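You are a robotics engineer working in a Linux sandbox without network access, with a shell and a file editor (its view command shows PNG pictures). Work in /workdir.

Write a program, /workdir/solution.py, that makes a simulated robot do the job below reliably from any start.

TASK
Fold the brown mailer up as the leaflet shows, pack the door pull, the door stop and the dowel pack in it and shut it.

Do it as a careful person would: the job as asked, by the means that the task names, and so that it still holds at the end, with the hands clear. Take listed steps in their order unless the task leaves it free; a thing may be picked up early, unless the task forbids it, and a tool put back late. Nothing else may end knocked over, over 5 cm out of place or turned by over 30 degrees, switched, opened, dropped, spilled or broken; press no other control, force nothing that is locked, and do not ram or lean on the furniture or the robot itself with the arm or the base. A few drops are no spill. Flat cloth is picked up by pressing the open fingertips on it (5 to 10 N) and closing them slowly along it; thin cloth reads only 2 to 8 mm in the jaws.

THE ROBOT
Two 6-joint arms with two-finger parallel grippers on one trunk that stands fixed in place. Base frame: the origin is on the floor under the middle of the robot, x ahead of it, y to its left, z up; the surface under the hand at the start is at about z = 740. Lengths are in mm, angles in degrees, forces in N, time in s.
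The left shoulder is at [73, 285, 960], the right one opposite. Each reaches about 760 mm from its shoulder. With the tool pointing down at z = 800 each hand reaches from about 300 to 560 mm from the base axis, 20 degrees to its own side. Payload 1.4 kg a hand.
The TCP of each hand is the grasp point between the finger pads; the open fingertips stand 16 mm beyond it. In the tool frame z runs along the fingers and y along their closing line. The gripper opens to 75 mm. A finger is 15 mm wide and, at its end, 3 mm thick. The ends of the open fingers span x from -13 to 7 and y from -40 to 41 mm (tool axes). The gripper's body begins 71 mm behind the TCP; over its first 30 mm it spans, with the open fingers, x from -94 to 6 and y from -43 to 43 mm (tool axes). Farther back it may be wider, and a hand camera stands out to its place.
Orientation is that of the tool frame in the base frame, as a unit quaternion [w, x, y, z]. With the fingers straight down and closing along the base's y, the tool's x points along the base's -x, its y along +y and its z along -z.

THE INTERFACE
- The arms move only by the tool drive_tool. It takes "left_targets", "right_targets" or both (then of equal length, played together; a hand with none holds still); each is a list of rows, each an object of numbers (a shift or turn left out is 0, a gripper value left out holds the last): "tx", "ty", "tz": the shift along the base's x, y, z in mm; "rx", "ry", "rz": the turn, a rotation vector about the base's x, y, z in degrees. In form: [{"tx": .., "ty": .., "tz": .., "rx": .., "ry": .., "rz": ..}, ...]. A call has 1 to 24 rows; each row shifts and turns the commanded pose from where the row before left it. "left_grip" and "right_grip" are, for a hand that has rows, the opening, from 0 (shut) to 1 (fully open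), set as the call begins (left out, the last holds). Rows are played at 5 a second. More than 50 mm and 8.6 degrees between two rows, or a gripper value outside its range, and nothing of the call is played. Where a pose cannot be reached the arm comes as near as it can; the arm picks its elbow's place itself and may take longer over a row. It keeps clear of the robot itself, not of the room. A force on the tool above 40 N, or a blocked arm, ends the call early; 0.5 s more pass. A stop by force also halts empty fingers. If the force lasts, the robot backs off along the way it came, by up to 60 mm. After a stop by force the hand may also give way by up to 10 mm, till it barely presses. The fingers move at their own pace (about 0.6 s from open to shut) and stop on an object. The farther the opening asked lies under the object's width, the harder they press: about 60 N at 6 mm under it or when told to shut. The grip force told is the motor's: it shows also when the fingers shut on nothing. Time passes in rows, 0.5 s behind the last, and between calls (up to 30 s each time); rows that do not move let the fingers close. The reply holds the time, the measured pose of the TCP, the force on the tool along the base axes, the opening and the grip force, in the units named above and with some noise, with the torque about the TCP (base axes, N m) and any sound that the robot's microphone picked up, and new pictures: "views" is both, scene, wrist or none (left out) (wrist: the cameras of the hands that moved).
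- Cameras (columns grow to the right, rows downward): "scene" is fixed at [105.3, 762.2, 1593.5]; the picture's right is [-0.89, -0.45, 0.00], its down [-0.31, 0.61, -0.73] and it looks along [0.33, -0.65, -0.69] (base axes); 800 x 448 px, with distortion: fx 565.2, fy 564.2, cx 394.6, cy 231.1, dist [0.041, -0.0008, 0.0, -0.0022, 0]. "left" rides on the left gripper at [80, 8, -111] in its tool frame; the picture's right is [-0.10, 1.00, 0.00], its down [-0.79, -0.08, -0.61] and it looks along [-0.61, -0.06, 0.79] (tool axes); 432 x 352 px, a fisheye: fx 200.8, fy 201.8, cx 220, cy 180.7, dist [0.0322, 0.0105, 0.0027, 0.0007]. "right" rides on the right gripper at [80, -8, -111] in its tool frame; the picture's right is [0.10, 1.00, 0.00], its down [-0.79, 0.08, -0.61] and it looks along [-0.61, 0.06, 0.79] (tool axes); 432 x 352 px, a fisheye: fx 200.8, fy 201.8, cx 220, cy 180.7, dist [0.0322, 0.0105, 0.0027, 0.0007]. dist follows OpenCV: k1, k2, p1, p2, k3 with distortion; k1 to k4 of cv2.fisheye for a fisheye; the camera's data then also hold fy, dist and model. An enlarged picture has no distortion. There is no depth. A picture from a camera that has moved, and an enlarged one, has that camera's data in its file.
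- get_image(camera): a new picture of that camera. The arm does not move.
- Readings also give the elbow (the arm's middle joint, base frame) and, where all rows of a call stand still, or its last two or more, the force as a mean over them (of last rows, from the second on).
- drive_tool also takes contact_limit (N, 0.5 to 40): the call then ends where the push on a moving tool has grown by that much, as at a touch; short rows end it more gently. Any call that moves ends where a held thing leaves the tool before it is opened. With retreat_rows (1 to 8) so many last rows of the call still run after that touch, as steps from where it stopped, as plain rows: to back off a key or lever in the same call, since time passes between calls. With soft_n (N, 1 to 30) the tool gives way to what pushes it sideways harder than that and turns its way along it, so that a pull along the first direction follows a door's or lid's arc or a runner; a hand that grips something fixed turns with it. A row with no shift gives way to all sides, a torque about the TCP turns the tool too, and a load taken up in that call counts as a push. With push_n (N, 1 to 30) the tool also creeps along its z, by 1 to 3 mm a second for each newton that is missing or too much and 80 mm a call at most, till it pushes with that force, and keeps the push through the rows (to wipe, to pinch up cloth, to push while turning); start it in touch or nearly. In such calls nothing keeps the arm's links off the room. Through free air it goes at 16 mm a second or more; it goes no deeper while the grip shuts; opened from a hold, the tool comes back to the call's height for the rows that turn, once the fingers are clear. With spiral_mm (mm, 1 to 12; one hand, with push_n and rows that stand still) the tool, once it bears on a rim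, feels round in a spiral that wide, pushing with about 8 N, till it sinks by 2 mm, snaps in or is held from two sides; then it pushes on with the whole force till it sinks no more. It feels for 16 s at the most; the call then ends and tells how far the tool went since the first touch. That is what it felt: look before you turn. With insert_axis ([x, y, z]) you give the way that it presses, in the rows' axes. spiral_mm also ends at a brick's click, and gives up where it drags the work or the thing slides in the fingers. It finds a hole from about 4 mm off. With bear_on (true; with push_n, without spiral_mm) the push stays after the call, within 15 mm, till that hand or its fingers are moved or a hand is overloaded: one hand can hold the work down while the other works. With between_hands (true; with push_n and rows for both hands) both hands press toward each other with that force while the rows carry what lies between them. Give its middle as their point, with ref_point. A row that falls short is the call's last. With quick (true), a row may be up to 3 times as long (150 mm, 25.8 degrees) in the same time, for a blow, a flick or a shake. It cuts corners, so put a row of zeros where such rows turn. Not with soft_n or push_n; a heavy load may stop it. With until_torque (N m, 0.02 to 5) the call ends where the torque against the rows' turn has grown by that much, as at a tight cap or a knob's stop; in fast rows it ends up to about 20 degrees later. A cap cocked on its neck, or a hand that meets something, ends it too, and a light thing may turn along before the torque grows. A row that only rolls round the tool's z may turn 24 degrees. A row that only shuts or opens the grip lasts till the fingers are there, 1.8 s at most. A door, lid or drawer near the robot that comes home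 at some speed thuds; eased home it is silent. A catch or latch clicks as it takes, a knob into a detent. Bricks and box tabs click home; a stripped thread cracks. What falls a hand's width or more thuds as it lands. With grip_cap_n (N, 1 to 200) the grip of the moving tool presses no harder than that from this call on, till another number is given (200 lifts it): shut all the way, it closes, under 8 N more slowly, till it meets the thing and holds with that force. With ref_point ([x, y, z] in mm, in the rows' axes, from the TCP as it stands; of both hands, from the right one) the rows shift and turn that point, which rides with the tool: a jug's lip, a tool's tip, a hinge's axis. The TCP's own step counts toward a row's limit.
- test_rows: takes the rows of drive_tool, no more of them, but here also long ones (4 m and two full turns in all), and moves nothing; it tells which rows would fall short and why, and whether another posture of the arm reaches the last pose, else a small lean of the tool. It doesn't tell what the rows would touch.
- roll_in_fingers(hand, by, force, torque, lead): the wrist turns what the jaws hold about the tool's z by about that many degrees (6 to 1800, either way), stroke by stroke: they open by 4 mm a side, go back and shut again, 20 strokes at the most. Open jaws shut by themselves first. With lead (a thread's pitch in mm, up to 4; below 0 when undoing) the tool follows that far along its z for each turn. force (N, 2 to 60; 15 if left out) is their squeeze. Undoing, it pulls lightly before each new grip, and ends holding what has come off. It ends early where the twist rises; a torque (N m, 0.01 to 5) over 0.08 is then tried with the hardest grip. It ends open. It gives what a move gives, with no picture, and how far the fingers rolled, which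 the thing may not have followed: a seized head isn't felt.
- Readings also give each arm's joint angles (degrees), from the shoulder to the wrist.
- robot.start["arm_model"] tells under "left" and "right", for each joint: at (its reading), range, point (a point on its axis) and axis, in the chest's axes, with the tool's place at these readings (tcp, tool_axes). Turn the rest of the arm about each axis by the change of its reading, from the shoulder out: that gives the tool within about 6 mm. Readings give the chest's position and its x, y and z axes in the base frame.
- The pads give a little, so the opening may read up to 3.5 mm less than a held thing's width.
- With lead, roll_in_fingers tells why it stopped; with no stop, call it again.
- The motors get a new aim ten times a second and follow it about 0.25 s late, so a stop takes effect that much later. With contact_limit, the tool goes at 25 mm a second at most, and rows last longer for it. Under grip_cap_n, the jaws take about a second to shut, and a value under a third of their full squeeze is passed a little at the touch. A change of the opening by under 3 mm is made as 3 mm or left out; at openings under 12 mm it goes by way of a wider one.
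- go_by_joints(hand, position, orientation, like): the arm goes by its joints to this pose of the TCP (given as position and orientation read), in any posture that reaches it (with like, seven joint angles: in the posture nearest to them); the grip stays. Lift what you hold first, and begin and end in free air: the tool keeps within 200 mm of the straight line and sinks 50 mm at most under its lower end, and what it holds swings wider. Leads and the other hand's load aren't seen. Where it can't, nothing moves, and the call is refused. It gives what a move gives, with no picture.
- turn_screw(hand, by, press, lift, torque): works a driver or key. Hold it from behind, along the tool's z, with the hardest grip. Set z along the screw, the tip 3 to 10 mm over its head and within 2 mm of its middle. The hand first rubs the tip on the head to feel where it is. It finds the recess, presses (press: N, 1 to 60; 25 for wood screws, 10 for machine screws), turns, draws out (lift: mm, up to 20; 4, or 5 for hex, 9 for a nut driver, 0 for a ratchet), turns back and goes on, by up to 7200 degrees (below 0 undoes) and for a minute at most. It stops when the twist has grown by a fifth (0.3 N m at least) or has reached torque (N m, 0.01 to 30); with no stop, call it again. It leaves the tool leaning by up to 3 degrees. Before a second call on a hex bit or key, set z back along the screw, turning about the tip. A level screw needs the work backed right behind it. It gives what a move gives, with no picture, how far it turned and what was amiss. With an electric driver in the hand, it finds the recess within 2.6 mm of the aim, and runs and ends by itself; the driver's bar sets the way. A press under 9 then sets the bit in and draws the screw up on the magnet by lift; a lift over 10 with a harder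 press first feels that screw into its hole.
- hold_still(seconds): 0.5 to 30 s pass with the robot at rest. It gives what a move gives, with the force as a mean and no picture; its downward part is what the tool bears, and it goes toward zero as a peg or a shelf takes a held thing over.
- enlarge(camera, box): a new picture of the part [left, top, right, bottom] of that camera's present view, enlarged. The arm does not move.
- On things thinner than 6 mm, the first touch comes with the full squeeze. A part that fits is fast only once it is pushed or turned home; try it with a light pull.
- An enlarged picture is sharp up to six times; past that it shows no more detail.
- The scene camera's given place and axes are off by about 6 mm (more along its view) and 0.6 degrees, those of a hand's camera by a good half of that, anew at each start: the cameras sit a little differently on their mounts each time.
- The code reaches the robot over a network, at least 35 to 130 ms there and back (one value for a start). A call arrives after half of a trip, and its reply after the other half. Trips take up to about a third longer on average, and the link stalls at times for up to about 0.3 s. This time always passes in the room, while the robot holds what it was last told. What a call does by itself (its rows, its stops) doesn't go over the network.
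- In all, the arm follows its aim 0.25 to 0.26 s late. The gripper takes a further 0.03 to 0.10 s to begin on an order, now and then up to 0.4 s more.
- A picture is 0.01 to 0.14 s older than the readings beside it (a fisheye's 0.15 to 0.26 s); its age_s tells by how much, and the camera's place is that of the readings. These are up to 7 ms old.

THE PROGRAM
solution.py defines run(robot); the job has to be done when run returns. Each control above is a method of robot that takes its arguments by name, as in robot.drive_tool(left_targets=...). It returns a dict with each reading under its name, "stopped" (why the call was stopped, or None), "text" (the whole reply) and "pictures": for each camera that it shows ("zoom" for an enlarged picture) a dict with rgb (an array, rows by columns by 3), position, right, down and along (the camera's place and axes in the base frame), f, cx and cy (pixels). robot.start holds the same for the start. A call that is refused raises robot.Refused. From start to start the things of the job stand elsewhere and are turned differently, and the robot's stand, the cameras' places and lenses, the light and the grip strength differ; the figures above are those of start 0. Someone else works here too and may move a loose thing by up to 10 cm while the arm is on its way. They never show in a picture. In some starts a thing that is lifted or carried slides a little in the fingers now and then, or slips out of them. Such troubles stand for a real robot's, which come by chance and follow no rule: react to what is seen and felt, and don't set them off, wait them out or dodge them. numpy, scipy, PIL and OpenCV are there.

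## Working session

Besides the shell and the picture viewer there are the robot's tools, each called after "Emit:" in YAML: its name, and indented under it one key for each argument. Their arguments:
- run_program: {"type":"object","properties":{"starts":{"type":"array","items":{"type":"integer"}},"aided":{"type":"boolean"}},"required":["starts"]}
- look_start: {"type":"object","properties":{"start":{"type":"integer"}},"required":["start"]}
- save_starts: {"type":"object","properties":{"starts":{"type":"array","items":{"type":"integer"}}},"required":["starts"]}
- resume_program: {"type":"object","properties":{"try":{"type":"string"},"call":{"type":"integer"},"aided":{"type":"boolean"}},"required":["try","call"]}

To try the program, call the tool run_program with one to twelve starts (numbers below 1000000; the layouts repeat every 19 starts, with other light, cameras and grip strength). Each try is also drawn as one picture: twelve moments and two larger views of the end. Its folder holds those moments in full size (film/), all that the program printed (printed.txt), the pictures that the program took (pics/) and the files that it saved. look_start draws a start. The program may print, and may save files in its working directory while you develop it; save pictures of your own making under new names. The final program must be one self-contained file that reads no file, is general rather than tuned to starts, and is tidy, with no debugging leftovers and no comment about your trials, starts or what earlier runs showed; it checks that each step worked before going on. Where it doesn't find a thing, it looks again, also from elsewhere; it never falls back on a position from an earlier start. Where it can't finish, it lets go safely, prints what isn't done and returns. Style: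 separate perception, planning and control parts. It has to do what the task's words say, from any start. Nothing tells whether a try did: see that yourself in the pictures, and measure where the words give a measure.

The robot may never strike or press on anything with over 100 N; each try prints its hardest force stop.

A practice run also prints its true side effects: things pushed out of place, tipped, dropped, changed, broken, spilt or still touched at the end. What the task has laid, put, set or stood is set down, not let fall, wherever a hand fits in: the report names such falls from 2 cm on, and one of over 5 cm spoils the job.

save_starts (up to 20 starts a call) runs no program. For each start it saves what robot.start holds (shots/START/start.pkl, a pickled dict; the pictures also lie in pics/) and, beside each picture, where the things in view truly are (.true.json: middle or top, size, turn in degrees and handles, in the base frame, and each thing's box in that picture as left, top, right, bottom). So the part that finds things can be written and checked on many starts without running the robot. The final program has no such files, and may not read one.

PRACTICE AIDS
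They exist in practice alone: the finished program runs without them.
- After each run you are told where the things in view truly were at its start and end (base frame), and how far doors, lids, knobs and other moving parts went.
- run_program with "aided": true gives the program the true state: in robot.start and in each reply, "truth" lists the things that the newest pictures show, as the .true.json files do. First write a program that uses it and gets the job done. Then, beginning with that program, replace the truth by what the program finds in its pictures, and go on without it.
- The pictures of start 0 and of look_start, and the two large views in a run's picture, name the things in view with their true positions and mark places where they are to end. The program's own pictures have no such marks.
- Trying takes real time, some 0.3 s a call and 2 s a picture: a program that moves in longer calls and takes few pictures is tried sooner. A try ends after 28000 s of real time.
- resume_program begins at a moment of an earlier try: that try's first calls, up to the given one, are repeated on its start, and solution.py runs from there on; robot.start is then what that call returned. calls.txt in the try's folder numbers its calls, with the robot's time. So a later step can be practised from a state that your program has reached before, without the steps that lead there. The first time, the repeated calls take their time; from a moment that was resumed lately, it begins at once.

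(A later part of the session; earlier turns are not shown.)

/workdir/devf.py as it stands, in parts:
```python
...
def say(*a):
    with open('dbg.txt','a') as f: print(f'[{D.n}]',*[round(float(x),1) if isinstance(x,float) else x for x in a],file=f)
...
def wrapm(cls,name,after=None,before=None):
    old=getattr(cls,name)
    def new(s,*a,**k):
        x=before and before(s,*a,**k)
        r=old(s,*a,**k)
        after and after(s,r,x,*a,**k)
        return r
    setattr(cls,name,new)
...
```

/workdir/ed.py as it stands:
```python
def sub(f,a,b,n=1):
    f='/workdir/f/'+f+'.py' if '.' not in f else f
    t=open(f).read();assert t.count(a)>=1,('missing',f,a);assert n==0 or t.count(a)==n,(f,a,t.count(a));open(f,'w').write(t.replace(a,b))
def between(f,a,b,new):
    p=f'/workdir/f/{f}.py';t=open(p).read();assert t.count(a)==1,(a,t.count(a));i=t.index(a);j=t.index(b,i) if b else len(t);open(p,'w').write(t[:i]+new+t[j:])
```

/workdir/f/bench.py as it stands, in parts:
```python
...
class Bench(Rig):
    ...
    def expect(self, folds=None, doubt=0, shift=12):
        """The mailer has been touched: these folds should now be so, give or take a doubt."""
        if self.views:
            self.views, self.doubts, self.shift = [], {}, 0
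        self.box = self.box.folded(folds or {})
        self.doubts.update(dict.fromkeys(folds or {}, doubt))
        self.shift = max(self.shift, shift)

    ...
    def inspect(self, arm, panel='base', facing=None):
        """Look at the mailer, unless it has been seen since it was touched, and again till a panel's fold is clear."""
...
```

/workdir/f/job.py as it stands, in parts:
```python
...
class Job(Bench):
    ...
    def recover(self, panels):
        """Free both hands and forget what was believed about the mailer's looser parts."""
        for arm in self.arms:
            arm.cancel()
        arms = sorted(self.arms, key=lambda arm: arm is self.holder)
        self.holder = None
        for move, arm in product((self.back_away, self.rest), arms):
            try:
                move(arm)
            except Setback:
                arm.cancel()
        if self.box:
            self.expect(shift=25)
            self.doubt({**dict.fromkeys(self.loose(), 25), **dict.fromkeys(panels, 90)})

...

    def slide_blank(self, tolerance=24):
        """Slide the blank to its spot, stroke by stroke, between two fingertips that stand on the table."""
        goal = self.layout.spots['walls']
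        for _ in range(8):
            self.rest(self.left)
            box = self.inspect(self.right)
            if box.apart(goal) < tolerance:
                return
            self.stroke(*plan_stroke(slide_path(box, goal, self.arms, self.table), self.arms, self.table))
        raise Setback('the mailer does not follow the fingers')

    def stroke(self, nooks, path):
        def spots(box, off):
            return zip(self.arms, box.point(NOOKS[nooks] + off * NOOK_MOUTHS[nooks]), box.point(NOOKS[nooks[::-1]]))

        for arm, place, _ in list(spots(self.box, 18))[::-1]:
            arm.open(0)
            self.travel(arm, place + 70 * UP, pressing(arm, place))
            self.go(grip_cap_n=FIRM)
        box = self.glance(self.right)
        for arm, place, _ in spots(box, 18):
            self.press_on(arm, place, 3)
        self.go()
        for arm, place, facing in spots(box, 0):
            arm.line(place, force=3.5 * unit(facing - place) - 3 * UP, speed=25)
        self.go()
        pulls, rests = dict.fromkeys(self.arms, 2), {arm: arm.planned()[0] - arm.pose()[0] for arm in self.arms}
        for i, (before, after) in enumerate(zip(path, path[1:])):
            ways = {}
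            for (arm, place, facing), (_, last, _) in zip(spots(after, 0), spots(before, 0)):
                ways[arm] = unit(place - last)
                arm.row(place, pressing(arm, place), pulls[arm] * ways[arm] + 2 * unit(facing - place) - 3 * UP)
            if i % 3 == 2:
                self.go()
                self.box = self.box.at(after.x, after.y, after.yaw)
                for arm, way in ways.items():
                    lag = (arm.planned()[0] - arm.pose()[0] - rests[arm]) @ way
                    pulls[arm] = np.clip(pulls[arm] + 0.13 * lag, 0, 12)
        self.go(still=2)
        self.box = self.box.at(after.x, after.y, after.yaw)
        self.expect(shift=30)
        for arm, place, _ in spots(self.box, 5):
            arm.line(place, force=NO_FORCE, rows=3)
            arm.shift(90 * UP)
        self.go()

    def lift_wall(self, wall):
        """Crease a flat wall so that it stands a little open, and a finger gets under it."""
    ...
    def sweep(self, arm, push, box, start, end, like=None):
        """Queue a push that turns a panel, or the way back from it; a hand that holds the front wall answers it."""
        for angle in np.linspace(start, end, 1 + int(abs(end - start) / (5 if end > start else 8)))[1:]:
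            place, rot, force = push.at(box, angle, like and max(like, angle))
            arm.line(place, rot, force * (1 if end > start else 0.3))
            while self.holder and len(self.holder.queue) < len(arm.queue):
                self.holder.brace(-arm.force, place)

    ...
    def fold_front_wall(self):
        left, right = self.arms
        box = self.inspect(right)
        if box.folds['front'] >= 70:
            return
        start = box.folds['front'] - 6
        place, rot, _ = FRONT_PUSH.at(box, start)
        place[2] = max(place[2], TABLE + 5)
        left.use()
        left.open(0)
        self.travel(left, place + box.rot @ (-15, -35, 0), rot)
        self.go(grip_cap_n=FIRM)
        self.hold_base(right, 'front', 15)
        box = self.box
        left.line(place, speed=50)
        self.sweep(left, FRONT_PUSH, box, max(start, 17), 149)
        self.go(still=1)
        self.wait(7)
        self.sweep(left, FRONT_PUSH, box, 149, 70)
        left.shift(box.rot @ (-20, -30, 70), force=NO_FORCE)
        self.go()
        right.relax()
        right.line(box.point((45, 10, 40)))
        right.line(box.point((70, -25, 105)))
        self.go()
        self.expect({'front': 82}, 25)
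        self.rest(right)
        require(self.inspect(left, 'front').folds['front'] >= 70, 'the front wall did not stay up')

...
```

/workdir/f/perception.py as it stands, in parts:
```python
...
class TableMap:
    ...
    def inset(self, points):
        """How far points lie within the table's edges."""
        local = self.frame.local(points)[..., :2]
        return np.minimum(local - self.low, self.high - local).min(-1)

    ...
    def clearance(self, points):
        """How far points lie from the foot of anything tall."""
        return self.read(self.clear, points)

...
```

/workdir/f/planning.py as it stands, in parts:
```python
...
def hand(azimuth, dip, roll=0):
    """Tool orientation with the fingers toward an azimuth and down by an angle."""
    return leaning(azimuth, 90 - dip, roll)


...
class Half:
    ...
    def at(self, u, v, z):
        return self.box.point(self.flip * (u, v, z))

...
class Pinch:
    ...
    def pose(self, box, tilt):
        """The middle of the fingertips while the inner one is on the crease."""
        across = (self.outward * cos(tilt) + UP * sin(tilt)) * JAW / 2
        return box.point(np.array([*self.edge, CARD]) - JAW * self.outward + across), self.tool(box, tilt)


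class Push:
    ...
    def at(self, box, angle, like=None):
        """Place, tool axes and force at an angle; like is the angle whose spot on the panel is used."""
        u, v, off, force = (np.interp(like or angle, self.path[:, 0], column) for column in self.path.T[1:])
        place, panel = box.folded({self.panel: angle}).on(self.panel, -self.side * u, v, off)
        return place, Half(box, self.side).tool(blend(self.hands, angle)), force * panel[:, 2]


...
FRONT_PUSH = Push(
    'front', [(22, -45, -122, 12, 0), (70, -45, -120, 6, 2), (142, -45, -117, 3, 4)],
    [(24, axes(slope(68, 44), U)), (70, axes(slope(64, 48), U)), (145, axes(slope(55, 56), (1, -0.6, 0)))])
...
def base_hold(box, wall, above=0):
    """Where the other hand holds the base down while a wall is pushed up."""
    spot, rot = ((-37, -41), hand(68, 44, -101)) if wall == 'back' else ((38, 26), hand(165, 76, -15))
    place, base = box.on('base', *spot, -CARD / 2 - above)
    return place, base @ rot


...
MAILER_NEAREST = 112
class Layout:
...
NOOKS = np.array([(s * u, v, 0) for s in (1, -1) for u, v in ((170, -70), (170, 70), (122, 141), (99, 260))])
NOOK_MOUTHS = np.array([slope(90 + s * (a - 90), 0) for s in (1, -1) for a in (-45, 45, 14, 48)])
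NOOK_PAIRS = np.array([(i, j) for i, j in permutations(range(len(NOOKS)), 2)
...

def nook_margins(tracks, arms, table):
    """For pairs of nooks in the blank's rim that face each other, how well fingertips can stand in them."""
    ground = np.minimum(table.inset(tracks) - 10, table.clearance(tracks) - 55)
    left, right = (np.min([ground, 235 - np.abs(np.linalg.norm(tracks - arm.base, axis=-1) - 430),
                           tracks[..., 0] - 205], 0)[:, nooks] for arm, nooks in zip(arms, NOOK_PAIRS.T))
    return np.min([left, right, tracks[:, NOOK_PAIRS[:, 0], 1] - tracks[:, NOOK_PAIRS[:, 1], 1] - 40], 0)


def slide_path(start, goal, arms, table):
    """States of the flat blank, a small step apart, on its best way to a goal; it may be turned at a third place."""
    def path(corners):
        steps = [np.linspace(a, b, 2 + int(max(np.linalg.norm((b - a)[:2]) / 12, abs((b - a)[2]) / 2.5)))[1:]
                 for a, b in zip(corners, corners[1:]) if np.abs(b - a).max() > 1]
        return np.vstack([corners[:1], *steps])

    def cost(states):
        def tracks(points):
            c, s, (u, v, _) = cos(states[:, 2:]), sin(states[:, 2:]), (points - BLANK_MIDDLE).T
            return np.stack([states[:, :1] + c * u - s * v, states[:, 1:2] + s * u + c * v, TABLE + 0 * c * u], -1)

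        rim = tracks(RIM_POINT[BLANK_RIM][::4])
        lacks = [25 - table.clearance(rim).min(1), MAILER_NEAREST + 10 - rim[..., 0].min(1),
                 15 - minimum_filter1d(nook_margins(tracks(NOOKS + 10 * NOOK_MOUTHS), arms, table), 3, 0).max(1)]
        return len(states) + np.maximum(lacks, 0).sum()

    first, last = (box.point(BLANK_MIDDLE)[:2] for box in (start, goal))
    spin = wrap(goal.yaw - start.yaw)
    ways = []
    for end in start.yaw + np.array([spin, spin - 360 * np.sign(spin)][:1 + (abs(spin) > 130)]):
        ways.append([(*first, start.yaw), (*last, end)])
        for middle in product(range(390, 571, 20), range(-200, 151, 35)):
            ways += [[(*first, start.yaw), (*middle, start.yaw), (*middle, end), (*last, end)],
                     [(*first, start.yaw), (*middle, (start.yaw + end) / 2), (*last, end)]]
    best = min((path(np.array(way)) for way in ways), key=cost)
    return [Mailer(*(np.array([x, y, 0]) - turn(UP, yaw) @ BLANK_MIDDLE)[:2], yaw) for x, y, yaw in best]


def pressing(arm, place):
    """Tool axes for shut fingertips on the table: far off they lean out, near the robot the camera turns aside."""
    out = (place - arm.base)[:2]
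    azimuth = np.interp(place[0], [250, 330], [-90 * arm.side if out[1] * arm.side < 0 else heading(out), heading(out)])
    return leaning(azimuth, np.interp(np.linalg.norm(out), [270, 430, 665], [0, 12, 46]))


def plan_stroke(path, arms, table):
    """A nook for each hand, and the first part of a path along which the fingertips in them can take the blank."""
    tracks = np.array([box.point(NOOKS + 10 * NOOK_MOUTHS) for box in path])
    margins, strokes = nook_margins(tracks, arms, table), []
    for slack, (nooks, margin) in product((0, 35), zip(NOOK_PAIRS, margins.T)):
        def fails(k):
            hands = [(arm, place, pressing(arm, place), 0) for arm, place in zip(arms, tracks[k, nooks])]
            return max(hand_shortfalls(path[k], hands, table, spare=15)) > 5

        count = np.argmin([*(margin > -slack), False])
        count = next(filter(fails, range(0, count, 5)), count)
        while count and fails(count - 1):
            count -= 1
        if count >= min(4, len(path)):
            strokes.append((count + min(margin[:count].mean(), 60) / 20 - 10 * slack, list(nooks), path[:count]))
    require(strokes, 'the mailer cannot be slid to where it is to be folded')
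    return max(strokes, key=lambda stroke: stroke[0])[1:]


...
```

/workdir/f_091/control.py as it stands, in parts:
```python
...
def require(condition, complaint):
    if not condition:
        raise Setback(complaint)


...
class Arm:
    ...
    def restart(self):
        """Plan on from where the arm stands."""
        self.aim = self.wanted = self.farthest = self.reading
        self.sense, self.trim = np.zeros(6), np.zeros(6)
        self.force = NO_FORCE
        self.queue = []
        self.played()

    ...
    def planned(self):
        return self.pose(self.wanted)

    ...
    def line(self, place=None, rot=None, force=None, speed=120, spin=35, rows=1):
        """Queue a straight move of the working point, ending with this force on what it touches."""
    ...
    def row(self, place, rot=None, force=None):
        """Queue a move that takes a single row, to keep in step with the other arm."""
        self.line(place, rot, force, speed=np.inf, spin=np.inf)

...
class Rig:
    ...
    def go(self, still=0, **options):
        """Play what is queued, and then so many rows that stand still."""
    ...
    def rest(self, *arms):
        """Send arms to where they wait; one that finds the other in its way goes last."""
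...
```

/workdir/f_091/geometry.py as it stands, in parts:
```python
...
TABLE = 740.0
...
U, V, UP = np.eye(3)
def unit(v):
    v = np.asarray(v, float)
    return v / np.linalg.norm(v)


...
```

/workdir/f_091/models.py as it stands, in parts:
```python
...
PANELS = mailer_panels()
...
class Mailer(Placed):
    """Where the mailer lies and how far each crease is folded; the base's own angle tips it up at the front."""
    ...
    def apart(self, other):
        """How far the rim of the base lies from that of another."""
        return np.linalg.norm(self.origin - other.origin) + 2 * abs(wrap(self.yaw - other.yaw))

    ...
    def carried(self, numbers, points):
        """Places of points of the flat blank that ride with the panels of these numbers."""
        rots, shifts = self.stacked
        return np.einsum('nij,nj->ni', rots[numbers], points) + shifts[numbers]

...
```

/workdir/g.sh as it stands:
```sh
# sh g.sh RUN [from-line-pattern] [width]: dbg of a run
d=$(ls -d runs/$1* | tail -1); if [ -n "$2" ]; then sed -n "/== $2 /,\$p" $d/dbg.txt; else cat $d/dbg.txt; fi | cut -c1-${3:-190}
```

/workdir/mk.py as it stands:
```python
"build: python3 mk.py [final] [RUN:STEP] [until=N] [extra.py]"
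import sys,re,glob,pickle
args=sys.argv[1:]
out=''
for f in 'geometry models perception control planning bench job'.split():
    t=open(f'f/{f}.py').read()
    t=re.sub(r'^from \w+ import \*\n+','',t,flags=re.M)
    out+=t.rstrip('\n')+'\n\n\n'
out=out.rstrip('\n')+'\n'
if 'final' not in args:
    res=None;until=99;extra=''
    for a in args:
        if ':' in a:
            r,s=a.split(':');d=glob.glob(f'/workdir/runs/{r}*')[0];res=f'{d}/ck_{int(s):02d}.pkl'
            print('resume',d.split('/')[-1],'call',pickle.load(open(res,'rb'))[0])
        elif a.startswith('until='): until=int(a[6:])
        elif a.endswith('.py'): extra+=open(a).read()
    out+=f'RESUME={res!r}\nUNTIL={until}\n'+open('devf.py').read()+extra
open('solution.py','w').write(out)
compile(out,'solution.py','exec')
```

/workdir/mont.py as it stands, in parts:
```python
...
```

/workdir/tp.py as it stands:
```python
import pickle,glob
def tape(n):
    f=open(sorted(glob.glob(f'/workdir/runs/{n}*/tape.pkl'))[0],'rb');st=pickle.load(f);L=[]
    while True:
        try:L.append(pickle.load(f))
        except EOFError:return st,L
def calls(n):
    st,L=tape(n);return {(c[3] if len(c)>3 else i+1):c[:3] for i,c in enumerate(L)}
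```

```bash
cd /workdir && sh g.sh 096 | cut -c1-170; cat > x3.py <<'EOF'
def _go(s,r,x,*a,**k):
    f=_sys._getframe(2)
    if f.f_code.co_name=='stroke' and 'pulls' in f.f_locals:
        say(' '.join(f"{a.name[0]} {f.f_locals['pulls'][a]:.1f} {a.pose()[0]-a.planned()[0]}" for a in s.arms))
wrapm(Job,'go',_go)
EOF
python3 mk.py 091_start21:5 until=5 x3.py
```

```text
[202] == 8 fold the back wall up  t=0 cpu=0
[204] fold_back_wall TRUE 380 -36 -123.8 tilt 21 back=22
[204]  l tip [-340.5 -393.2  221.7] err [ 3.7 -3.5  1.7] [-0.5  0.1  0.2] gap 0.0
[204]  r tip [135.8 266.4 174.9] err [ 0.8  1.2 -3.7] [ 0.3 -0.6  0.2] gap 0.0
[206] see back/358 base+back/254 q 0.99 378 -35 -124 d [ 0.1 -2.7] -0.3 base=20 front=29(32) back=21(22)
[209] hold_base TRUE 384 -44 -122.8 tilt 0 back=22 front=21
[209]  l tip [-35.1 -47.1   3.5] err [ 1.9 -6.1  0.5] [ 0.1 -0.6 -0.9] gap 0.0
[209]  r tip [134.9 266.5 173.7] err [ 1.4  1.2 -4.9] [-0.2 -0.3  0. ] gap 0.0
[211] see q 0.74 0.15 0.81 0.90 386 -48 -123 d [2.3 3.5] -0.5 front=29(21) back=22(22)
[215] fold_back_wall TRUE 384 -44 -122.8 tilt 0 back=147 front=20 Lbe=-28 Lw=-4 lid=-2 Rbe=-28
[215]  l tip [-42.3 -60.5   3.3] err [ 2.  -6.1  0.3] [ 0.1 -0.8 -0.9] gap 0.0
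[215]  r tip [64.9 20.1 27. ] err [ 9.9  1.1 -0.9] [-0.2 -1.3 -0. ] gap 0.0
[223] fold_back_wall TRUE 384 -44 -122.8 tilt 0 back=90 front=20 Lbe=-23 Rbe=-23
[223]  l tip [-42.1 -60.6   3.4] err [ 2.1 -6.2  0.4] [ 0.1 -0.8 -0.9] gap 0.0
[223]  r tip [157.1 153.7 108. ] err [-22.9  24.6  -1.8] [ 5.7  4.4 -2.7] gap 0.0
[225] fold_back_wall TRUE 383 -43 -122.8 tilt 0 back=90 front=25 Lbe=-23 Lfe=-2 Rbe=-23
[225]  l tip [-58.8 -79.2 105.5] err [-0.5  8.3  7.8] [2.6 0.6 0.1] gap 0.0
[225]  r tip [160.3 149.6 109.5] err [-19.7  20.5  -0.4] [ 4.9  4.2 -1.9] gap 0.0
[229] see back/238 Lbe/2 Rbe/11 q 0.98 386 -42 -123 d [-2.6  1. ] -0.2 front=27(25) back=90(90) Rbe=-22(-23) Lbe=1(-23)
[229] == 9 fold the front wall up  t=501 cpu=8
[233] see back/80 Lbe/2 Rbe/21 q 0.79 0.90 383 -47 -123 d [3.4 1.3] -0.3 front=28(25) back=83(89) lid=8(0) Rbe=-25(-23)
[235] hold_base TRUE 383 -43 -122.8 tilt 0 back=86 front=25 Lfe=-2 Rbe=-23
[235]  l tip [ -68.2 -152.9    8.4] err [-1.9  2.4 -1.8] [-0.   0.5  0.1] gap 0.0
[235]  r tip [42.2 23.5  0.3] err [ 4.1 -2.5 -2.7] [-0.8 -0.4 -0.7] gap 0.0
[236] STOP stopped in row 4 (left hand): the force on the tool passed its limit at 40 N (the readings are from after the stop); the commanded pose is now the measured one
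[236] SETBACK a move was cut short ['fold_front_wall:2419', 'new:2798', 'go:1206', 'play:1223']
[236]  l tip [ -64.7 -146.5    8.1] err [0. 0. 0.] [0. 0. 0.] gap 0.0
[236]  r tip [40.7 24.3  1.7] err [ 2.7 -1.7 -1.3] [-0.7 -0.2 -0.7] gap 0.0
[237]  TRUE 383 -43 -122.8 tilt 0 back=86 front=25 Lfe=-2 Rbe=-23
[237]    true door pull [413.5 482.7 748. ] yaw 57.0 tilt 0
[237]    true door stop [ 321.7 -393.6  748. ] yaw 161.0 tilt 0
[237]    true dowel pack [ 488.9 -457.   748. ] yaw -170.0 tilt 0
[243] see front/17 back/233 lid/169 tuck/21 Rfe/2 Rbe/6 Rw/46 Lfe/13 Lbe/3 Lw/4 q 0.95 386 -41 -123 d [-3.7 -0.3] -0.5 front=23(25) back=81(84) lid=5(0) Rbe=-25(-23) Lbe=
[247] see front/114 back/403 lid/263 tuck/56 Rfe/2 Rbe/8 Rw/56 Lfe/32 Lbe/1 Lw/5 q 0.76 0.87 0.86 0.86 385 -42 -123 d [-2.5 -0.3] -0.3 front=25(25) back=81(84) lid=5(0) R
[249] hold_base TRUE 384 -44 -122.8 tilt 0 back=84 front=25 Lbe=-23 Lfe=-2 Rbe=-23
[249]  l tip [ -62.4 -152.4    8.8] err [-0.2  3.6  1.9] [ 0.5 -0.6  0.4] gap 0.0
[249]  r tip [31.6 28.4  9.2] err [-6.4  2.4  6.2] [0.9 1.4 0.4] gap 0.0
[250] STOP stopped in row 4 (left hand): the force on the tool passed its limit at 40 N (the readings are from after the stop); the commanded pose is now the measured one
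[250] SETBACK a move was cut short ['fold_front_wall:2419', 'new:2798', 'go:1206', 'play:1223']
[250]  l tip [ -59.1 -146.8    8.4] err [0. 0. 0.] [0. 0. 0.] gap 0.0
[250]  r tip [32.3 28.1  9.2] err [-5.7  2.1  6.2] [0.9 1.3 0.4] gap 0.0
[251]  TRUE 384 -44 -122.8 tilt 0 back=84 front=25 Lbe=-23 Lfe=-2 Rbe=-23
[251]    true door pull [413.5 482.7 748. ] yaw 57.0 tilt 0
[251]    true door stop [ 321.7 -393.6  748. ] yaw 161.0 tilt 0
[251]    true dowel pack [ 488.9 -457.   748. ] yaw -170.0 tilt 0
[258] STOP None ['right hand out of reach, approached as far as the arm can: row 10 (row 10: joint 4 at its end (1 is at the shoulder); short by 12.0 mm and 2.0 degrees)'
[259] STOP None ['right hand out of reach, approached as far as the arm can: row 2 (row 2: joint 4 at its end (1 is at the shoulder); short by 37.0 mm and 5.0 degrees)']
[259] SETBACK a move was cut short ['fold_front_wall:2405', 'inspect:1977', 'views_of:1866', 'shoot_from:1857', 'new:2798', 'go:1206', 'play:1223']
[259]  l tip [-356.2 -394.4  218.5] err [-1.  -1.4 -1.5] [-0.2 -0.4  0.3] gap 0.0
[259]  r tip [ 94.4 117.2 308. ] err [0. 0. 0.] [0. 0. 0.] gap 0.0
[260]  TRUE 384 -44 -122.8 tilt 0 back=84 Lbe=-23 Rbe=-23
[260]    true door pull [413.5 482.7 748. ] yaw 57.0 tilt 0
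[260]    true door stop [ 321.7 -393.6  748. ] yaw 161.0 tilt 0
[260]    true dowel pack [ 488.9 -457.   748. ] yaw -170.0 tilt 0
[266] see front/24 back/195 lid/125 tuck/13 Rfe/9 Rbe/18 Rw/51 Lfe/12 Lbe/2 Lw/2 q 0.98 385 -42 -123 d [-2.4 -0.3] -0.2 front=24(25) back=84(84) Rfe=-4(0) Rbe=-22(-23) Lb
[270] see front/135 back/282 lid/200 tuck/31 Rfe/12 Rbe/41 Rw/85 Lfe/14 Lbe/3 Lw/2 q 0.89 385 -42 -123 d [-2.  -0.5] -0.2 front=25(25) back=84(84) Rfe=-4(0) Rbe=-22(-23) 
[272] hold_base TRUE 384 -44 -122.8 tilt 0 back=84 front=25 Lbe=-23 Lfe=-2 Rbe=-23
[272]  l tip [ -63.5 -152.     8.6] err [-2.2  3.3  1.8] [0.3 0.  0.7] gap 0.0
[272]  r tip [41.1 22.8  0.3] err [ 3.1 -3.2 -2.7] [-0.6 -0.5  0.1] gap 0.0
[280] see front/82 q 0.97 389 -45 -123 d [-2.2  3.8] -0.6 front=80(84) back=84(84) Rbe=-22 Rw=4(0) Lbe=-21(-23)
[280] cut short
resume 091_start21 call 108
```

Emit:
resume_program:
  try: "091_start21"
  call: 108
  aided: true

```text
start 21: the program ran to its end; ended at 417 s after 79 calls; force stops 0; side effects: none; picture: runs/097_start21/film.png
truly, at the start (base frame, mm): brown mailer middle [381.0, -34.0, 741.0], turned 21.0 degrees; door pull middle [468.0, 334.0, 748.0], turned 106.0 degrees; brown mailer inside top [380.0, -30.0, 743.0], turned 21.0 degrees; door stop middle [218.0, -373.0, 748.0], turned -53.0 degrees; dowel pack middle [570.0, -373.0, 748.0], turned -101.0 degrees; brown mailer left front ear middle [293.0, -175.0, 741.0], turned to -0.0 degrees (shut 90.0, open 0.0); brown mailer front wall middle [418.0, -128.0, 741.0], turned to 0.0 degrees (shut 90.0, open 0.0); brown mailer left outer wall middle [246.0, -87.0, 741.0], turned to 0.0 degrees (shut 90.0, open 0.0); brown mailer left wall top middle [209.0, -102.0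, 741.0], turned to 0.0 degrees (shut 90.0, open 0.0); brown mailer left inner wall middle [172.0, -116.0, 741.0], turned to 0.0 degrees (shut 90.0, open 0.0); brown mailer tuck flap middle [274.0, 240.0, 741.0], turned to -0.0 degrees (shut 90.0, open 0.0); leaflet middle [652.0, 355.0, 873.0], turned -91.0 degrees; brown mailer left back ear middle [220.0, 9.0, 741.0], turned to 0.0 degrees (shut 90.0, open 0.0); brown mailer right front ear middle [542.0, -78.0, 741.0], turned to -0.0 degrees (shut 90.0, open 0.0); brown mailer right lid wing middle [424.0, 197.0, 741.0], turned to 0.0 degrees (shut 90.0, open 0.0); brown mailer back wall middle [344.0, 60.0, 741.0], turned to -0.0 degrees (shut 90.0, open 0.0)
truly, at the end (base frame, mm): brown mailer middle [381.0, -78.0, 742.0], turned -126.0 degrees; door pull middle [390.0, 456.0, 748.0], turned -5.0 degrees; brown mailer inside top [385.0, -80.0, 743.0], turned -126.0 degrees; door stop middle [218.0, -373.0, 748.0], turned -53.0 degrees; dowel pack middle [478.0, -487.0, 748.0], turned -25.0 degrees; brown mailer front wall middle [300.0, -19.0, 742.0], turned to 0.0 degrees (shut 90.0, open 0.0); brown mailer back wall middle [463.0, -136.0, 742.0], turned to -0.0 degrees (shut 90.0, open 0.0); brown mailer right outer wall middle [297.0, -195.0, 742.0], turned to -0.0 degrees (shut 90.0, open 0.0); brown mailer right front ear middle [223.0, -128.0, 742.0], turned to 0.0 degrees (shut 90.0, open 0.0); brown mailer right back ear middle [384.0, -244.0, 742.0], turned to 0.0 degrees (shut 90.0, open 0.0); brown mailer right wall top middle [274.0, -228.0, 742.0], turned to 0.0 degrees (shut 90.0, open 0.0); brown mailer left outer wall middle [466.0, 40.0, 741.0], turned to -0.0 degrees (shut 90.0, open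 0.0); brown mailer right inner wall middle [251.0, -260.0, 742.0], turned to 0.0 degrees (shut 90.0, open 0.0); brown mailer left front ear middle [379.0, 89.0, 742.0], turned to 0.0 degrees (shut 90.0, open 0.0); brown mailer left back ear middle [540.0, -27.0, 742.0], turned to 0.0 degrees (shut 90.0, open 0.0); brown mailer lid middle [544.0, -194.0, 742.0], turned to 0.0 degrees (shut 90.0, open 0.0)
truly, parts that move: brown mailer left front ear turns from 90 (shut) to 0 (open) degrees: -0 at the start, -0 to 0.1 on the way, 0 at the end; brown mailer front wall turns from 90 (shut) to 0 (open) degrees: 0 at the start, 0 to 0 on the way, 0 at the end; brown mailer left outer wall turns from 90 (shut) to 0 (open) degrees: 0 at the start, 0 to 0 on the way, -0 at the end; brown mailer left wall top turns from 90 (shut) to 0 (open) degrees: 0 at the start, 0 to 0.1 on the way, 0.1 at the end; brown mailer left inner wall turns from 90 (shut) to 0 (open) degrees: 0 at the start, 0 to 0 on the way, 0 at the end; brown mailer tuck flap turns from 90 (shut) to 0 (open) degrees: -0 at the start, -0 to -0 on the way, 0 at the end; brown mailer left back ear turns from 90 (shut) to 0 (open) degrees: 0 at the start, 0 to 0.1 on the way, 0 at the end; brown mailer right front ear turns from 90 (shut) to 0 (open) degrees: -0 at the start, -0 to -0 on the way, 0 at the end
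```

```bash
cd /workdir && sh g.sh 097 | cut -c1-170
```

```text
[108] == 5 slide the mailer into reach  t=0 cpu=0
[110] see q 0.96 376 -38 21 d [ 0.3 -0.6] -0.1 
[115] see q 0.92 375 -38 21 d [-0.9 -0.6] -0.1 
[118] l 2.0 [ 0.  -5.6  2.8] r 2.0 [ 0.9  1.9 -0. ]
[119] l 1.6 [-4.6 -4.6  4.5] r 2.9 [ 8.3  1.2 -0.3]
[120] l 1.5 [-6.6 -5.5  4.9] r 3.4 [15.6  0.7 -0.5]
[121] l 1.3 [-7.1 -7.9  5.3] r 3.5 [19.3  0.2 -0.4]
[122] l 0.9 [-9.1 -7.4  5.6] r 3.3 [ 6.2  7.  -0.2]
[123] l 2.0 [-6.9 -9.6  6.2] r 3.4 [ 4.1  9.8 -0.4]
[124] l 2.3 [ -5.6 -10.6   6.4] r 2.7 [ 4.  10.  -0.4]
[125] l 2.3 [ 4.5 -5.8  1. ] r 2.7 [9.5 6.6 0.3]
[129] see q 0.99 420 -162 10 d [-0.1 -3.1] -0.9 
[133] see q 0.98 421 -162 11 d [ 0.8 -3.3] -0.8 
[136] l 2.0 [-4.2  0.3  1.6] r 2.0 [5.9 7.  2.9]
[137] l 1.1 [-1.   0.3  1.6] r 3.4 [5.3 3.8 2.3]
[138] l 0.0 [ 1.9 -5.   2. ] r 4.2 [2.9 3.6 2. ]
[139] l 0.0 [-0.9 -8.   1.8] r 4.8 [1.2 4.3 1.5]
[140] l 0.0 [ -2.1 -10.9   2.2] r 5.1 [2.6 6.3 1.2]
[141] l 0.0 [ -4.5 -10.6   2.8] r 5.6 [-1.4  3.5  0.8]
[142] l 0.0 [-8.2 -8.8  3.1] r 5.4 [0.9 3.1 1. ]
[143] l 0.0 [-10.1  -6.9   2.5] r 5.1 [0.9 2.5 1. ]
[144] l 0.0 [-11.8  -7.9   4.6] r 4.8 [0.2 1.9 0.7]
[145] l 0.0 [-14.8  -8.5   4.9] r 4.1 [1.9 4.1 0.7]
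[146] l 0.3 [-13.2 -11.9   5.2] r 2.9 [6.9 0.3 0.7]
[147] l 0.4 [-15.4 -12.1   5.5] r 2.3 [12.  -2.5  0.2]
[148] l 0.5 [-14.1 -12.3   5.7] r 2.5 [4.3 0.8 0.4]
[149] l 0.3 [-13.6 -12.4   5.5] r 1.6 [4.  1.3 0.4]
[150] l 0.3 [ 1.2 -7.8 -0.6] r 1.6 [11.7 -3.9  0.4]
[154] see q 0.98 345 -165 -75 d [ 0.8 -1.3] -0.5 
[159] see q 0.98 346 -165 -75 d [ 1.3 -0.2] -0.5 
[162] l 2.0 [-23.7  15.8   1.9] r 2.0 [3.4 4.9 1.2]
[163] l 4.6 [ 15.  -13.2  11.3] r 2.7 [0.2 5.8 1.4]
[164] l 1.2 [  2.4 -14.1   6.8] r 2.9 [2.1 8.6 1.5]
[165] l 0.0 [ -9.  -10.6   6.2] r 3.0 [2.9 9.1 1.2]
[166] l 0.0 [-13.1  -7.8   6.4] r 2.9 [4.2 8.8 1.2]
[167] l 0.0 [-12.3  -6.    6.8] r 2.6 [8.1 7.3 1.6]
[168] l 0.0 [-11.8  -6.9   7.3] r 2.5 [9.3 6.8 1.9]
[169] l 0.0 [-11.1  -7.    7.3] r 2.3 [9.9 6.5 1.4]
[170] l 0.0 [ 1.5 -5.1  1.5] r 2.3 [ 9.   4.3 -1.2]
[174] see q 0.17 0.99 342 -97 -113 d [0.5 0.7] -0.4 
[178] see q 0.97 342 -98 -113 d [1.  0.7] -0.4 
[181] l 2.0 [-40.9  10.3  -0.6] r 2.0 [ 4.7  4.8 -0.4]
[182] l 6.0 [ 35.3 -14.2   8.8] r 0.8 [ 3.2  0.9 -0.6]
[183] l 0.1 [ 18.2 -12.9   4.4] r 0.0 [ 3.7 -1.4 -0.5]
[184] l 0.1 [ 3.7 -4.8 -0.2] r 0.0 [10.7 -0.3 -0.8]
[187] see q 0.99 376 -80 -126 d [-1.1 -0.3] -0.0 
[187] cut short
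```

```bash
cd /workdir && python3 - <<'EOF'
from tp import calls
L=calls('096')
for n in (230,231,232,233,234,235,236,247,248,249,250,271,272,273,274):
    if n not in L: continue
    name,k,r=L[n]
    if 'left_position' not in r: print(n,name);continue
    print(n,name,len(k.get('left_targets',[])),len(k.get('right_targets',[])),'L',r['left_position'],r['left_wrist_force'],r['left_joint angles'],'R',r['right_position'],r['right_wrist_force'])
print(L[236][2]['text'][:900])
EOF
cat pv.py
```

```text
230 drive_tool 24 0 L [290.7, 103.9, 740.3] [-1.9, 5.0, 6.5] [18.9, 37.7, 0.0, 157.3, -49.0, 64.3, 76.3] R [382.4, -92.5, 977.6] [-0.1, 0.5, 0.9]
231 drive_tool 1 0 L [293.1, 103.5, 740.0] [0.0, 1.3, 2.6] [19.1, 38.3, 0.0, 157.4, -50.6, 64.8, 76.3] R [382.4, -92.5, 977.5] [0.3, -1.1, 1.2]
232 drive_tool 0 20 L [293.1, 103.2, 740.0] [0.4, 0.7, 2.6] [19.1, 38.4, 0.0, 157.4, -50.8, 64.8, 76.4] R [382.7, -92.7, 842.8] [0.6, 0.3, 1.6]
233 get_image
234 drive_tool 0 14 L [293.0, 103.0, 739.9] [0.3, 0.5, 1.5] [19.2, 38.4, 0.0, 157.4, -50.8, 64.8, 76.4] R [377.3, -99.2, 758.2] [-0.4, 0.9, 19.8]
235 get_image
236 drive_tool 24 0 L [297.1, 96.6, 739.9] [-0.5, -0.9, 0.3] [20.9, 38.2, 0.0, 156.6, -50.3, 66.6, 79.3] R [378.7, -98.5, 759.6] [-1.1, 0.0, 5.2]
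247 get_image
248 drive_tool 0 14 L [292.9, 102.9, 739.4] [0.4, 2.0, 4.0] [18.8, 39.8, 0.0, 157.8, -53.3, 64.0, 77.1] R [389.4, -88.5, 767.1] [0.3, 0.0, 0.8]
249 get_image
250 drive_tool 24 0 L [296.5, 97.1, 739.6] [0.8, -1.4, 0.7] [20.4, 39.1, 0.0, 156.8, -52.0, 65.8, 78.8] R [388.8, -88.9, 767.1] [0.3, 0.0, 0.1]
271 drive_tool 0 14 L [293.0, 102.9, 739.4] [-0.2, 1.3, 3.1] [19.3, 39.3, 0.0, 157.9, -52.9, 64.9, 77.4] R [379.8, -93.4, 758.3] [-0.4, 0.5, 18.1]
272 get_image
273 drive_tool 24 0 L [370.6, 31.8, 791.8] [-5.2, 3.2, 1.4] [26.5, 32.1, 0.0, 121.4, 1.3, 67.3, 65.5] R [379.9, -93.4, 758.2] [-1.1, -0.3, 18.5]
274 drive_tool 7 0 L [387.3, 23.1, 778.8] [-7.3, 6.1, 9.0] [27.3, 38.7, 0.0, 110.1, 10.1, 68.1, 56.2] R [379.9, -93.5, 758.2] [-0.5, 1.1, 17.1]
t: 522.6
left_position: [297.1, 96.6, 739.9]
left_orientation: [0.044, -0.401, 0.844, -0.353]
left_wrist_force: [-0.5, -0.9, 0.3]
left_wrist_torque: [0.01, 0.05, 0.0]
left_finger_gap: 0.0
left_gripper_force: 43.4
left_joint angles: [20.9, 38.2, 0.0, 156.6, -50.3, 66.6, 79.3]
left_elbow: [231.0, 235.1, 1167.0]
right_position: [378.7, -98.5, 759.6]
right_orientation: [0.111, -0.465, 0.878, 0.027]
right_wrist_force: [-1.1, 0.0, 5.2]
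right_wrist_torque: [0.01, -0.02, -0.01]
right_finger_gap: 0.0
right_gripper_force: 13.4
right_joint angles: [34.0, 36.2, 0.0, 109.8, 21.0, 88.3, -21.6]
right_elbow: [206.1, -202.0, 1173.2]
left joints allow a turn about the tool's z of: [0.0, -30.0]
chest position: [-0.1, -0.0, 960.1]
chest axes: [[1.0, 0.0, 0.0001], [0.0, 1.0, 0.0], [-0.0001, 0.0, 1.0]]
stops so far: 1, the hardest at 40 N
stopped in row 4 (left hand): the force on the tool passed its limit at
"montage of the pictures of given calls: python3 pv.py RUN cols scale call..."
import sys,cv2
from tp import calls
from mont import mont
L=calls(sys.argv[1]);ims=[];lab=[]
for n in sys.argv[4:]:
    for k,p in L[int(n)][2]['pictures'].items():ims.append(p['rgb'][...,::-1].copy());lab.append(f'{n} {k}')
mont(ims,int(sys.argv[2]),'tmp/m.png',float(sys.argv[3]),lab)
```

```bash
cd /workdir && python3 - <<'EOF'
from tp import calls
import numpy as np
L=calls('096')
print([ (j['range']) for j in L[0][2]['arm_model']['left']['joints']] if 0 in L else '')
for n in (230,236,250,273):
    k=L[n][1]
    print(n,[[round(v,1) for v in r.values()] for r in k['left_targets'][:6]], {a:b for a,b in k.items() if 'targets' not in a})
for n in range(236,260):
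    name,k,r=L[n]
    print(n,name,k.get('hand',''),len(k.get('left_targets',[])),len(k.get('right_targets',[])), r[:150] if isinstance(r,str) else r.get('stopped') or '')
EOF
python3 pv.py 096 2 0.85 235 237
```

```text
230 [[4.7, -5.5, -9.4, -0.1, 0.1, 0.1], [9.2, -7.0, -5.1, -1.3, -1.8, 0.5], [9.4, -5.2, -8.0, 0.1, -1.0, 0.6], [12.4, -7.9, -21.9, -1.5, 0.7, 0.8], [14.4, -11.4, -13.5, 0.0, -1.7, 1.1], [15.9, -15.1, -15.5, -0.2, -2.1, 1.2]] {'grip_cap_n': 40, 'left_grip': 0.0}
236 [[3.8, -7.6, -1.9, 0.5, 0.9, -0.0], [4.7, -7.9, 0.2, 0.1, -0.1, -0.0], [4.6, -7.9, 0.2, 0.1, -0.1, -0.0], [4.6, -7.9, 0.2, 0.1, -0.0, -0.0], [-4.0, -4.9, 15.8, -0.4, -1.3, 0.3], [11.5, -11.1, 15.9, -2.2, -0.8, -1.2]] {}
250 [[4.0, -7.8, -2.0, 0.5, 0.9, -0.0], [14.2, -11.9, 13.3, -0.9, -2.5, 0.0], [4.7, -8.2, 0.7, 0.0, -0.0, 0.0], [4.7, -8.2, 0.7, 0.0, -0.0, 0.0], [-12.7, 3.9, 0.7, 0.8, 1.3, 0.5], [15.1, -7.5, 12.9, -0.9, -1.6, -0.1]] {}
273 [[13.3, -11.4, 10.8, -0.5, -1.5, 0.0], [4.6, -8.2, 0.7, 0.0, -0.0, 0.0], [4.6, -8.2, 0.7, 0.0, -0.0, 0.0], [4.6, -8.1, 0.7, 0.0, -0.0, 0.0], [-12.2, 4.8, 0.7, 0.8, 1.1, 0.6], [15.1, -7.6, 13.0, -0.9, -1.6, -0.1]] {}
236 drive_tool  24 0 stopped in row 4 (left hand): the force on the tool passed its limit at 40 N (the readings are from after the stop); the commanded pose is now the measured one
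237 get_image  0 0 
238 drive_tool  8 0 
239 go_by_joints left 0 0 
240 drive_tool  0 10 
241 drive_tool  19 0 
242 drive_tool  0 9 
243 get_image  0 0 
244 drive_tool  24 0 
245 drive_tool  1 0 
246 drive_tool  0 9 
247 get_image  0 0 
248 drive_tool  0 14 
249 get_image  0 0 
250 drive_tool  24 0 stopped in row 4 (left hand): the force on the tool passed its limit at 40 N (the readings are from after the stop); the commanded pose is now the measured one
251 get_image  0 0 
252 drive_tool  8 0 
253 go_by_joints left 0 0 
254 drive_tool  0 10 
255 drive_tool  19 0 
256 drive_tool  0 24 
257 drive_tool  0 3 
258 drive_tool  0 22 
259 drive_tool  0 12 
```

View /workdir/tmp/m.png

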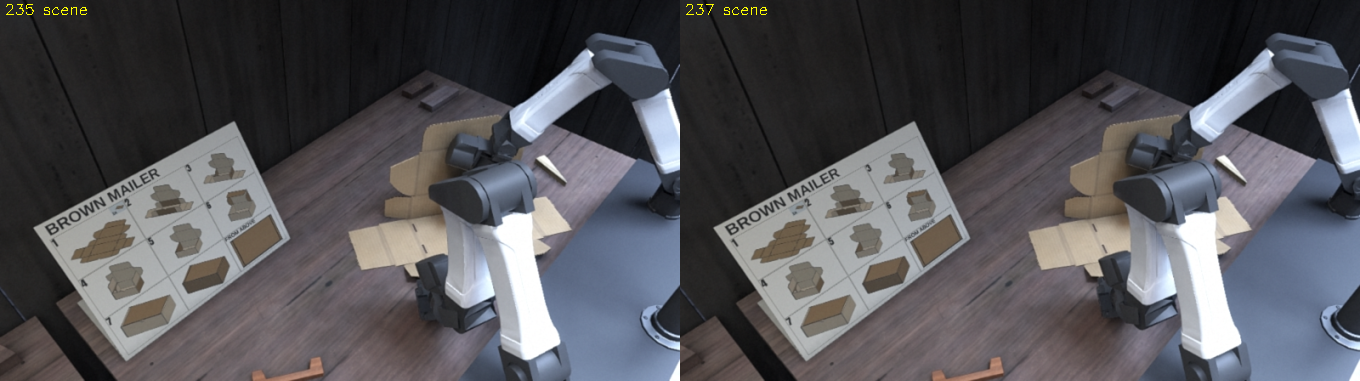

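```bash
cd /workdir && cat > e5.py <<'EOF'
from ed import *
J='job'
sub(J,'''        start = box.folds['front'] - 6
        place, rot, _ = FRONT_PUSH.at(box, start)
        place[2] = max(place[2], TABLE + 5)
''','''        if box.folds['front'] < 15:
            self.lift_wall('front')
        box = self.box
        start = max(box.folds['front'] - 3, 24)
        place, rot, _ = FRONT_PUSH.at(box, start)
''')
sub(J,'''        box = self.box
        left.line(place, speed=50)
        self.sweep(left, FRONT_PUSH, box, max(start, 17), 149)
''','''        box = self.box
        left.line(FRONT_PUSH.at(box, start)[0], speed=50)
        self.sweep(left, FRONT_PUSH, box, start, 149)
''')
sub('control','''        except Setback:
            for arm in arms:
                arm.restart()''','''        except Setback:
            for arm in self.arms:
                arm.restart()''')
sub('planning',"((-37, -41), hand(68, 44, -101))","((-37, -37), hand(68, 44, -101))")
between(J,"    def slide_blank(self, tolerance=24):","    def stroke(self",'''    def slide_blank(self, tolerance=24):
        """Slide the blank to its spot, stroke by stroke, between two fingertips that stand on the table."""
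        goal = self.layout.spots['walls']
        for _ in range(8):
            self.rest(self.left)
            box = self.inspect(self.right)
            if box.apart(goal) < tolerance or box.folds['back'] > 45:
                return
            stroke = plan_stroke(slide_path(box, goal, self.arms, self.table), self.arms, self.table)
            if not stroke:
                break
            self.stroke(*stroke)
        require(self.inspect(self.right).apart(goal) < 110, 'the mailer cannot be slid to where it is to be folded')

''')
sub(J,'''        pulls, rests = dict.fromkeys(self.arms, 2), {arm: arm.planned()[0] - arm.pose()[0] for arm in self.arms}
        for i, (before, after) in enumerate(zip(path, path[1:])):
            ways = {}
            for (arm, place, facing), (_, last, _) in zip(spots(after, 0), spots(before, 0)):
                ways[arm] = unit(place - last)
                arm.row(place, pressing(arm, place), pulls[arm] * ways[arm] + 2 * unit(facing - place) - 3 * UP)
            if i % 3 == 2:
                self.go()
                self.box = self.box.at(after.x, after.y, after.yaw)
                for arm, way in ways.items():
                    lag = (arm.planned()[0] - arm.pose()[0] - rests[arm]) @ way
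                    pulls[arm] = np.clip(pulls[arm] + 0.13 * lag, 0, 12)
        self.go(still=2)
        self.box = self.box.at(after.x, after.y, after.yaw)
        self.expect(shift=30)
''','''        pulls, rests = dict.fromkeys(self.arms, 2), {arm: arm.planned()[0] - arm.pose()[0] for arm in self.arms}
        for i, (before, after) in enumerate(zip(path, path[1:])):
            ways = {}
            for (arm, place, facing), (_, last, _) in zip(spots(after, 0), spots(before, 0)):
                ways[arm] = unit(place - last)
                pull = pulls[arm] + 2 * max(0, ways[arm] @ arm.planned()[1][:, 2])
                arm.row(place, pressing(arm, place), pull * ways[arm] + 2 * unit(facing - place) - 3 * UP)
            self.box = after
            self.expect(shift=30)
            if i % 3 == 2:
                self.go()
                for arm, way in ways.items():
                    lag = (arm.planned()[0] - arm.pose()[0] - rests[arm]) @ way
                    pulls[arm] = np.clip(pulls[arm] + np.clip(0.1 * lag, -3, 2.5), 0, 12)
        self.go(still=2)
''')
P='planning'
sub(P,'''def nook_margins(tracks, arms, table):
    """For pairs of nooks in the blank's rim that face each other, how well fingertips can stand in them."""
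    ground = np.minimum(table.inset(tracks) - 10, table.clearance(tracks) - 55)
''','''def nook_margins(box, tracks, arms, table):
    """For pairs of nooks in the blank's rim that face each other, how well fingertips can stand in them."""
    lifted = box.carried(NOOK_PANELS, NOOKS)[:, 2] > TABLE + 12
    ground = np.minimum(table.inset(tracks) - 10, table.clearance(tracks) - 55) - 500 * lifted
''')
sub(P,'''NOOK_MOUTHS = ''','''NOOK_PANELS = [list(PANELS).index(name) for name in ('front', 'back', 'lid', 'lid') * 2]
NOOK_MOUTHS = ''')
sub(P,'''        lacks = [25 - table.clearance(rim).min(1), MAILER_NEAREST + 10 - rim[..., 0].min(1),
                 15 - minimum_filter1d(nook_margins(tracks(NOOKS + 10 * NOOK_MOUTHS), arms, table), 3, 0).max(1)]
''','''        margins = nook_margins(start, tracks(NOOKS + 10 * NOOK_MOUTHS), arms, table)
        lacks = [25 - table.clearance(rim).min(1), MAILER_NEAREST + 10 - rim[..., 0].min(1),
                 15 - minimum_filter1d(margins, 3, 0).max(1)]
''')
sub(P,"return [Mailer(*(np.array([x, y, 0])","return [start.at(*(np.array([x, y, 0])")
sub(P,"nook_margins(tracks, arms, table), []","nook_margins(path[0], tracks, arms, table), []")
sub(P,'''    require(strokes, 'the mailer cannot be slid to where it is to be folded')
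    return max(strokes, key=lambda stroke: stroke[0])[1:]''','''    return strokes and max(strokes, key=lambda stroke: stroke[0])[1:]''')
EOF
python3 e5.py && python3 mk.py 091_start30:10 until=10; python3 mk.py 091_start29:10 until=10;  python3 mk.py 091_start30:10 until=10
```

```text
resume 091_start30 call 177
resume 091_start29 call 221
resume 091_start30 call 177
```

Emit:
resume_program:
  try: "091_start30"
  call: 177
  aided: true

```text
start 30: the program ran to its end; ended at 519 s after 40 calls; force stops 0; side effects: fittings front is still touched; picture: runs/098_start30/film.png
truly, at the start (base frame, mm): brown mailer middle [489.0, -19.0, 741.0], turned 130.0 degrees; door pull middle [545.0, 238.0, 748.0], turned -53.0 degrees; brown mailer inside top [486.0, -22.0, 743.0], turned 130.0 degrees; door stop middle [419.0, -429.0, 748.0], turned -135.0 degrees; dowel pack middle [718.0, -415.0, 748.0], turned -90.0 degrees; brown mailer lid middle [338.0, -149.0, 741.0], turned to -0.0 degrees (shut 90.0, open 0.0); brown mailer tuck flap middle [265.0, -210.0, 741.0], turned to -0.0 degrees (shut 90.0, open 0.0); brown mailer left lid wing middle [418.0, -244.0, 741.0], turned to 0.0 degrees (shut 90.0, open 0.0); brown mailer back wall middle [413.0, -85.0, 741.0], turned to -0.0 degrees (shut 90.0, open 0.0); brown mailer left back ear middle [501.0, -186.0, 741.0], turned to 0.0 degrees (shut 90.0, open 0.0); brown mailer right lid wing middle [257.0, -54.0, 741.0], turned to 0.0 degrees (shut 90.0, open 0.0); brown mailer right back ear middle [327.0, 18.0, 741.0], turned to 0.0 degrees (shut 90.0, open 0.0); brown mailer left outer wall middle [583.0, -130.0, 741.0], turned to 0.0 degrees (shut 90.0, open 0.0); brown mailer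 left wall top middle [609.0, -160.0, 741.0], turned to 0.0 degrees (shut 90.0, open 0.0); brown mailer right inner wall middle [344.0, 151.0, 741.0], turned to 0.0 degrees (shut 90.0, open 0.0); brown mailer left inner wall middle [635.0, -190.0, 741.0], turned to 0.0 degrees (shut 90.0, open 0.0)
truly, at the end (base frame, mm): brown mailer middle [420.0, 20.0, 741.0], turned -103.0 degrees; brown mailer inside top [424.0, 19.0, 743.0], turned -103.0 degrees; door stop middle [419.0, -429.0, 748.0], turned -135.0 degrees; dowel pack middle [718.0, -415.0, 748.0], turned -90.0 degrees; brown mailer front wall middle [355.0, 35.0, 778.0], turned to 86.1 degrees (shut 90.0, open 0.0); brown mailer left front ear middle [385.0, 165.0, 777.0], turned to -1.0 degrees (shut 90.0, open 0.0); brown mailer left outer wall middle [453.0, 161.0, 742.0], turned to 0.4 degrees (shut 90.0, open 0.0); brown mailer left wall top middle [462.0, 200.0, 742.0], turned to 0.2 degrees (shut 90.0, open 0.0); brown mailer back wall middle [491.0, 3.0, 777.0], turned to 75.0 degrees (shut 90.0, open 0.0); brown mailer right lid wing middle [487.0, -124.0, 873.0], turned to 0.5 degrees (shut 90.0, open 0.0); brown mailer left back ear middle [528.0, 131.0, 774.0], turned to -13.9 degrees (shut 90.0, open 0.0); brown mailer left inner wall middle [471.0, 238.0, 742.0], turned to 0.1 degrees (shut 90.0, open 0.0); brown mailer tuck flap middle [539.0, -9.0, 965.0], turned to 0.0 degrees (shut 90.0, open 0.0); brown mailer left lid wing middle [545.0, 118.0, 873.0], turned to 0.0 degrees (shut 90.0, open 0.0); brown mailer lid middle [516.0, -3.0, 872.0], turned to 0.4 degrees (shut 90.0, open 0.0); brown mailer right front ear middle [324.0, -95.0, 777.0], turned to -1.0 degrees (shut 90.0, open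 0.0)
truly, parts that move: brown mailer lid turns from 90 (shut) to 0 (open) degrees: -0 at the start, -1.4 to 3.9 on the way, 0.4 at the end; brown mailer tuck flap turns from 90 (shut) to 0 (open) degrees: -0 at the start, -0 to -0 on the way, 0 at the end; brown mailer left lid wing turns from 90 (shut) to 0 (open) degrees: 0 at the start, 0 to 0 on the way, 0 at the end; brown mailer back wall turns from 90 (shut) to 0 (open) degrees: -0 at the start, -0 to 148.9 on the way, 75 at the end; brown mailer left back ear turns from 90 (shut) to 0 (open) degrees: 0 at the start, -14 to 0.1 on the way, -13.9 at the end; brown mailer right lid wing turns from 90 (shut) to 0 (open) degrees: 0 at the start, 0 to 0.5 on the way, 0.5 at the end; brown mailer right back ear turns from 90 (shut) to 0 (open) degrees: 0 at the start, -31.3 to 145.1 on the way, 85.1 at the end; brown mailer left outer wall turns from 90 (shut) to 0 (open) degrees: 0 at the start, 0 to 0.4 on the way, 0.4 at the end
```

```bash
cd /workdir; sh g.sh 098 | cut -c1-170
```

```text
[177] == 10 fold the right back ear in  t=0 cpu=0
[181] see front/116 q 0.88 442 -49 -142 d [-1.8 -2. ] -0.3 front=83(83) back=88(87) Rbe=-13(-14) Lfe=-5(-1)
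[195] see q 0.97 427 -5 -107 d [-0.5 -0.7] -0.5 front=84(83) back=81(82) Rbe=-13(-14) Lfe=-5(-1) Lbe=-14
[199] see q 0.86 426 -6 -107 d [ 0.8 -2.1] -0.5 front=83(83) back=81(82) Rbe=-14 Lbe=-15(-14)
[207] see Rbe/28 q 0.98 423 4 -105 d [-0.2 -2.1] -0.1 front=87(86) back=81(81) Rbe=-14 Lbe=-15(-14)
[217] see Rbe/19 back/71 q 0.97 425 4 -105 d [-1.3 -0.4] -0.4 front=86(86) back=75(75) Rbe=85 Lbe=-15(-14)
[217] cut short
```

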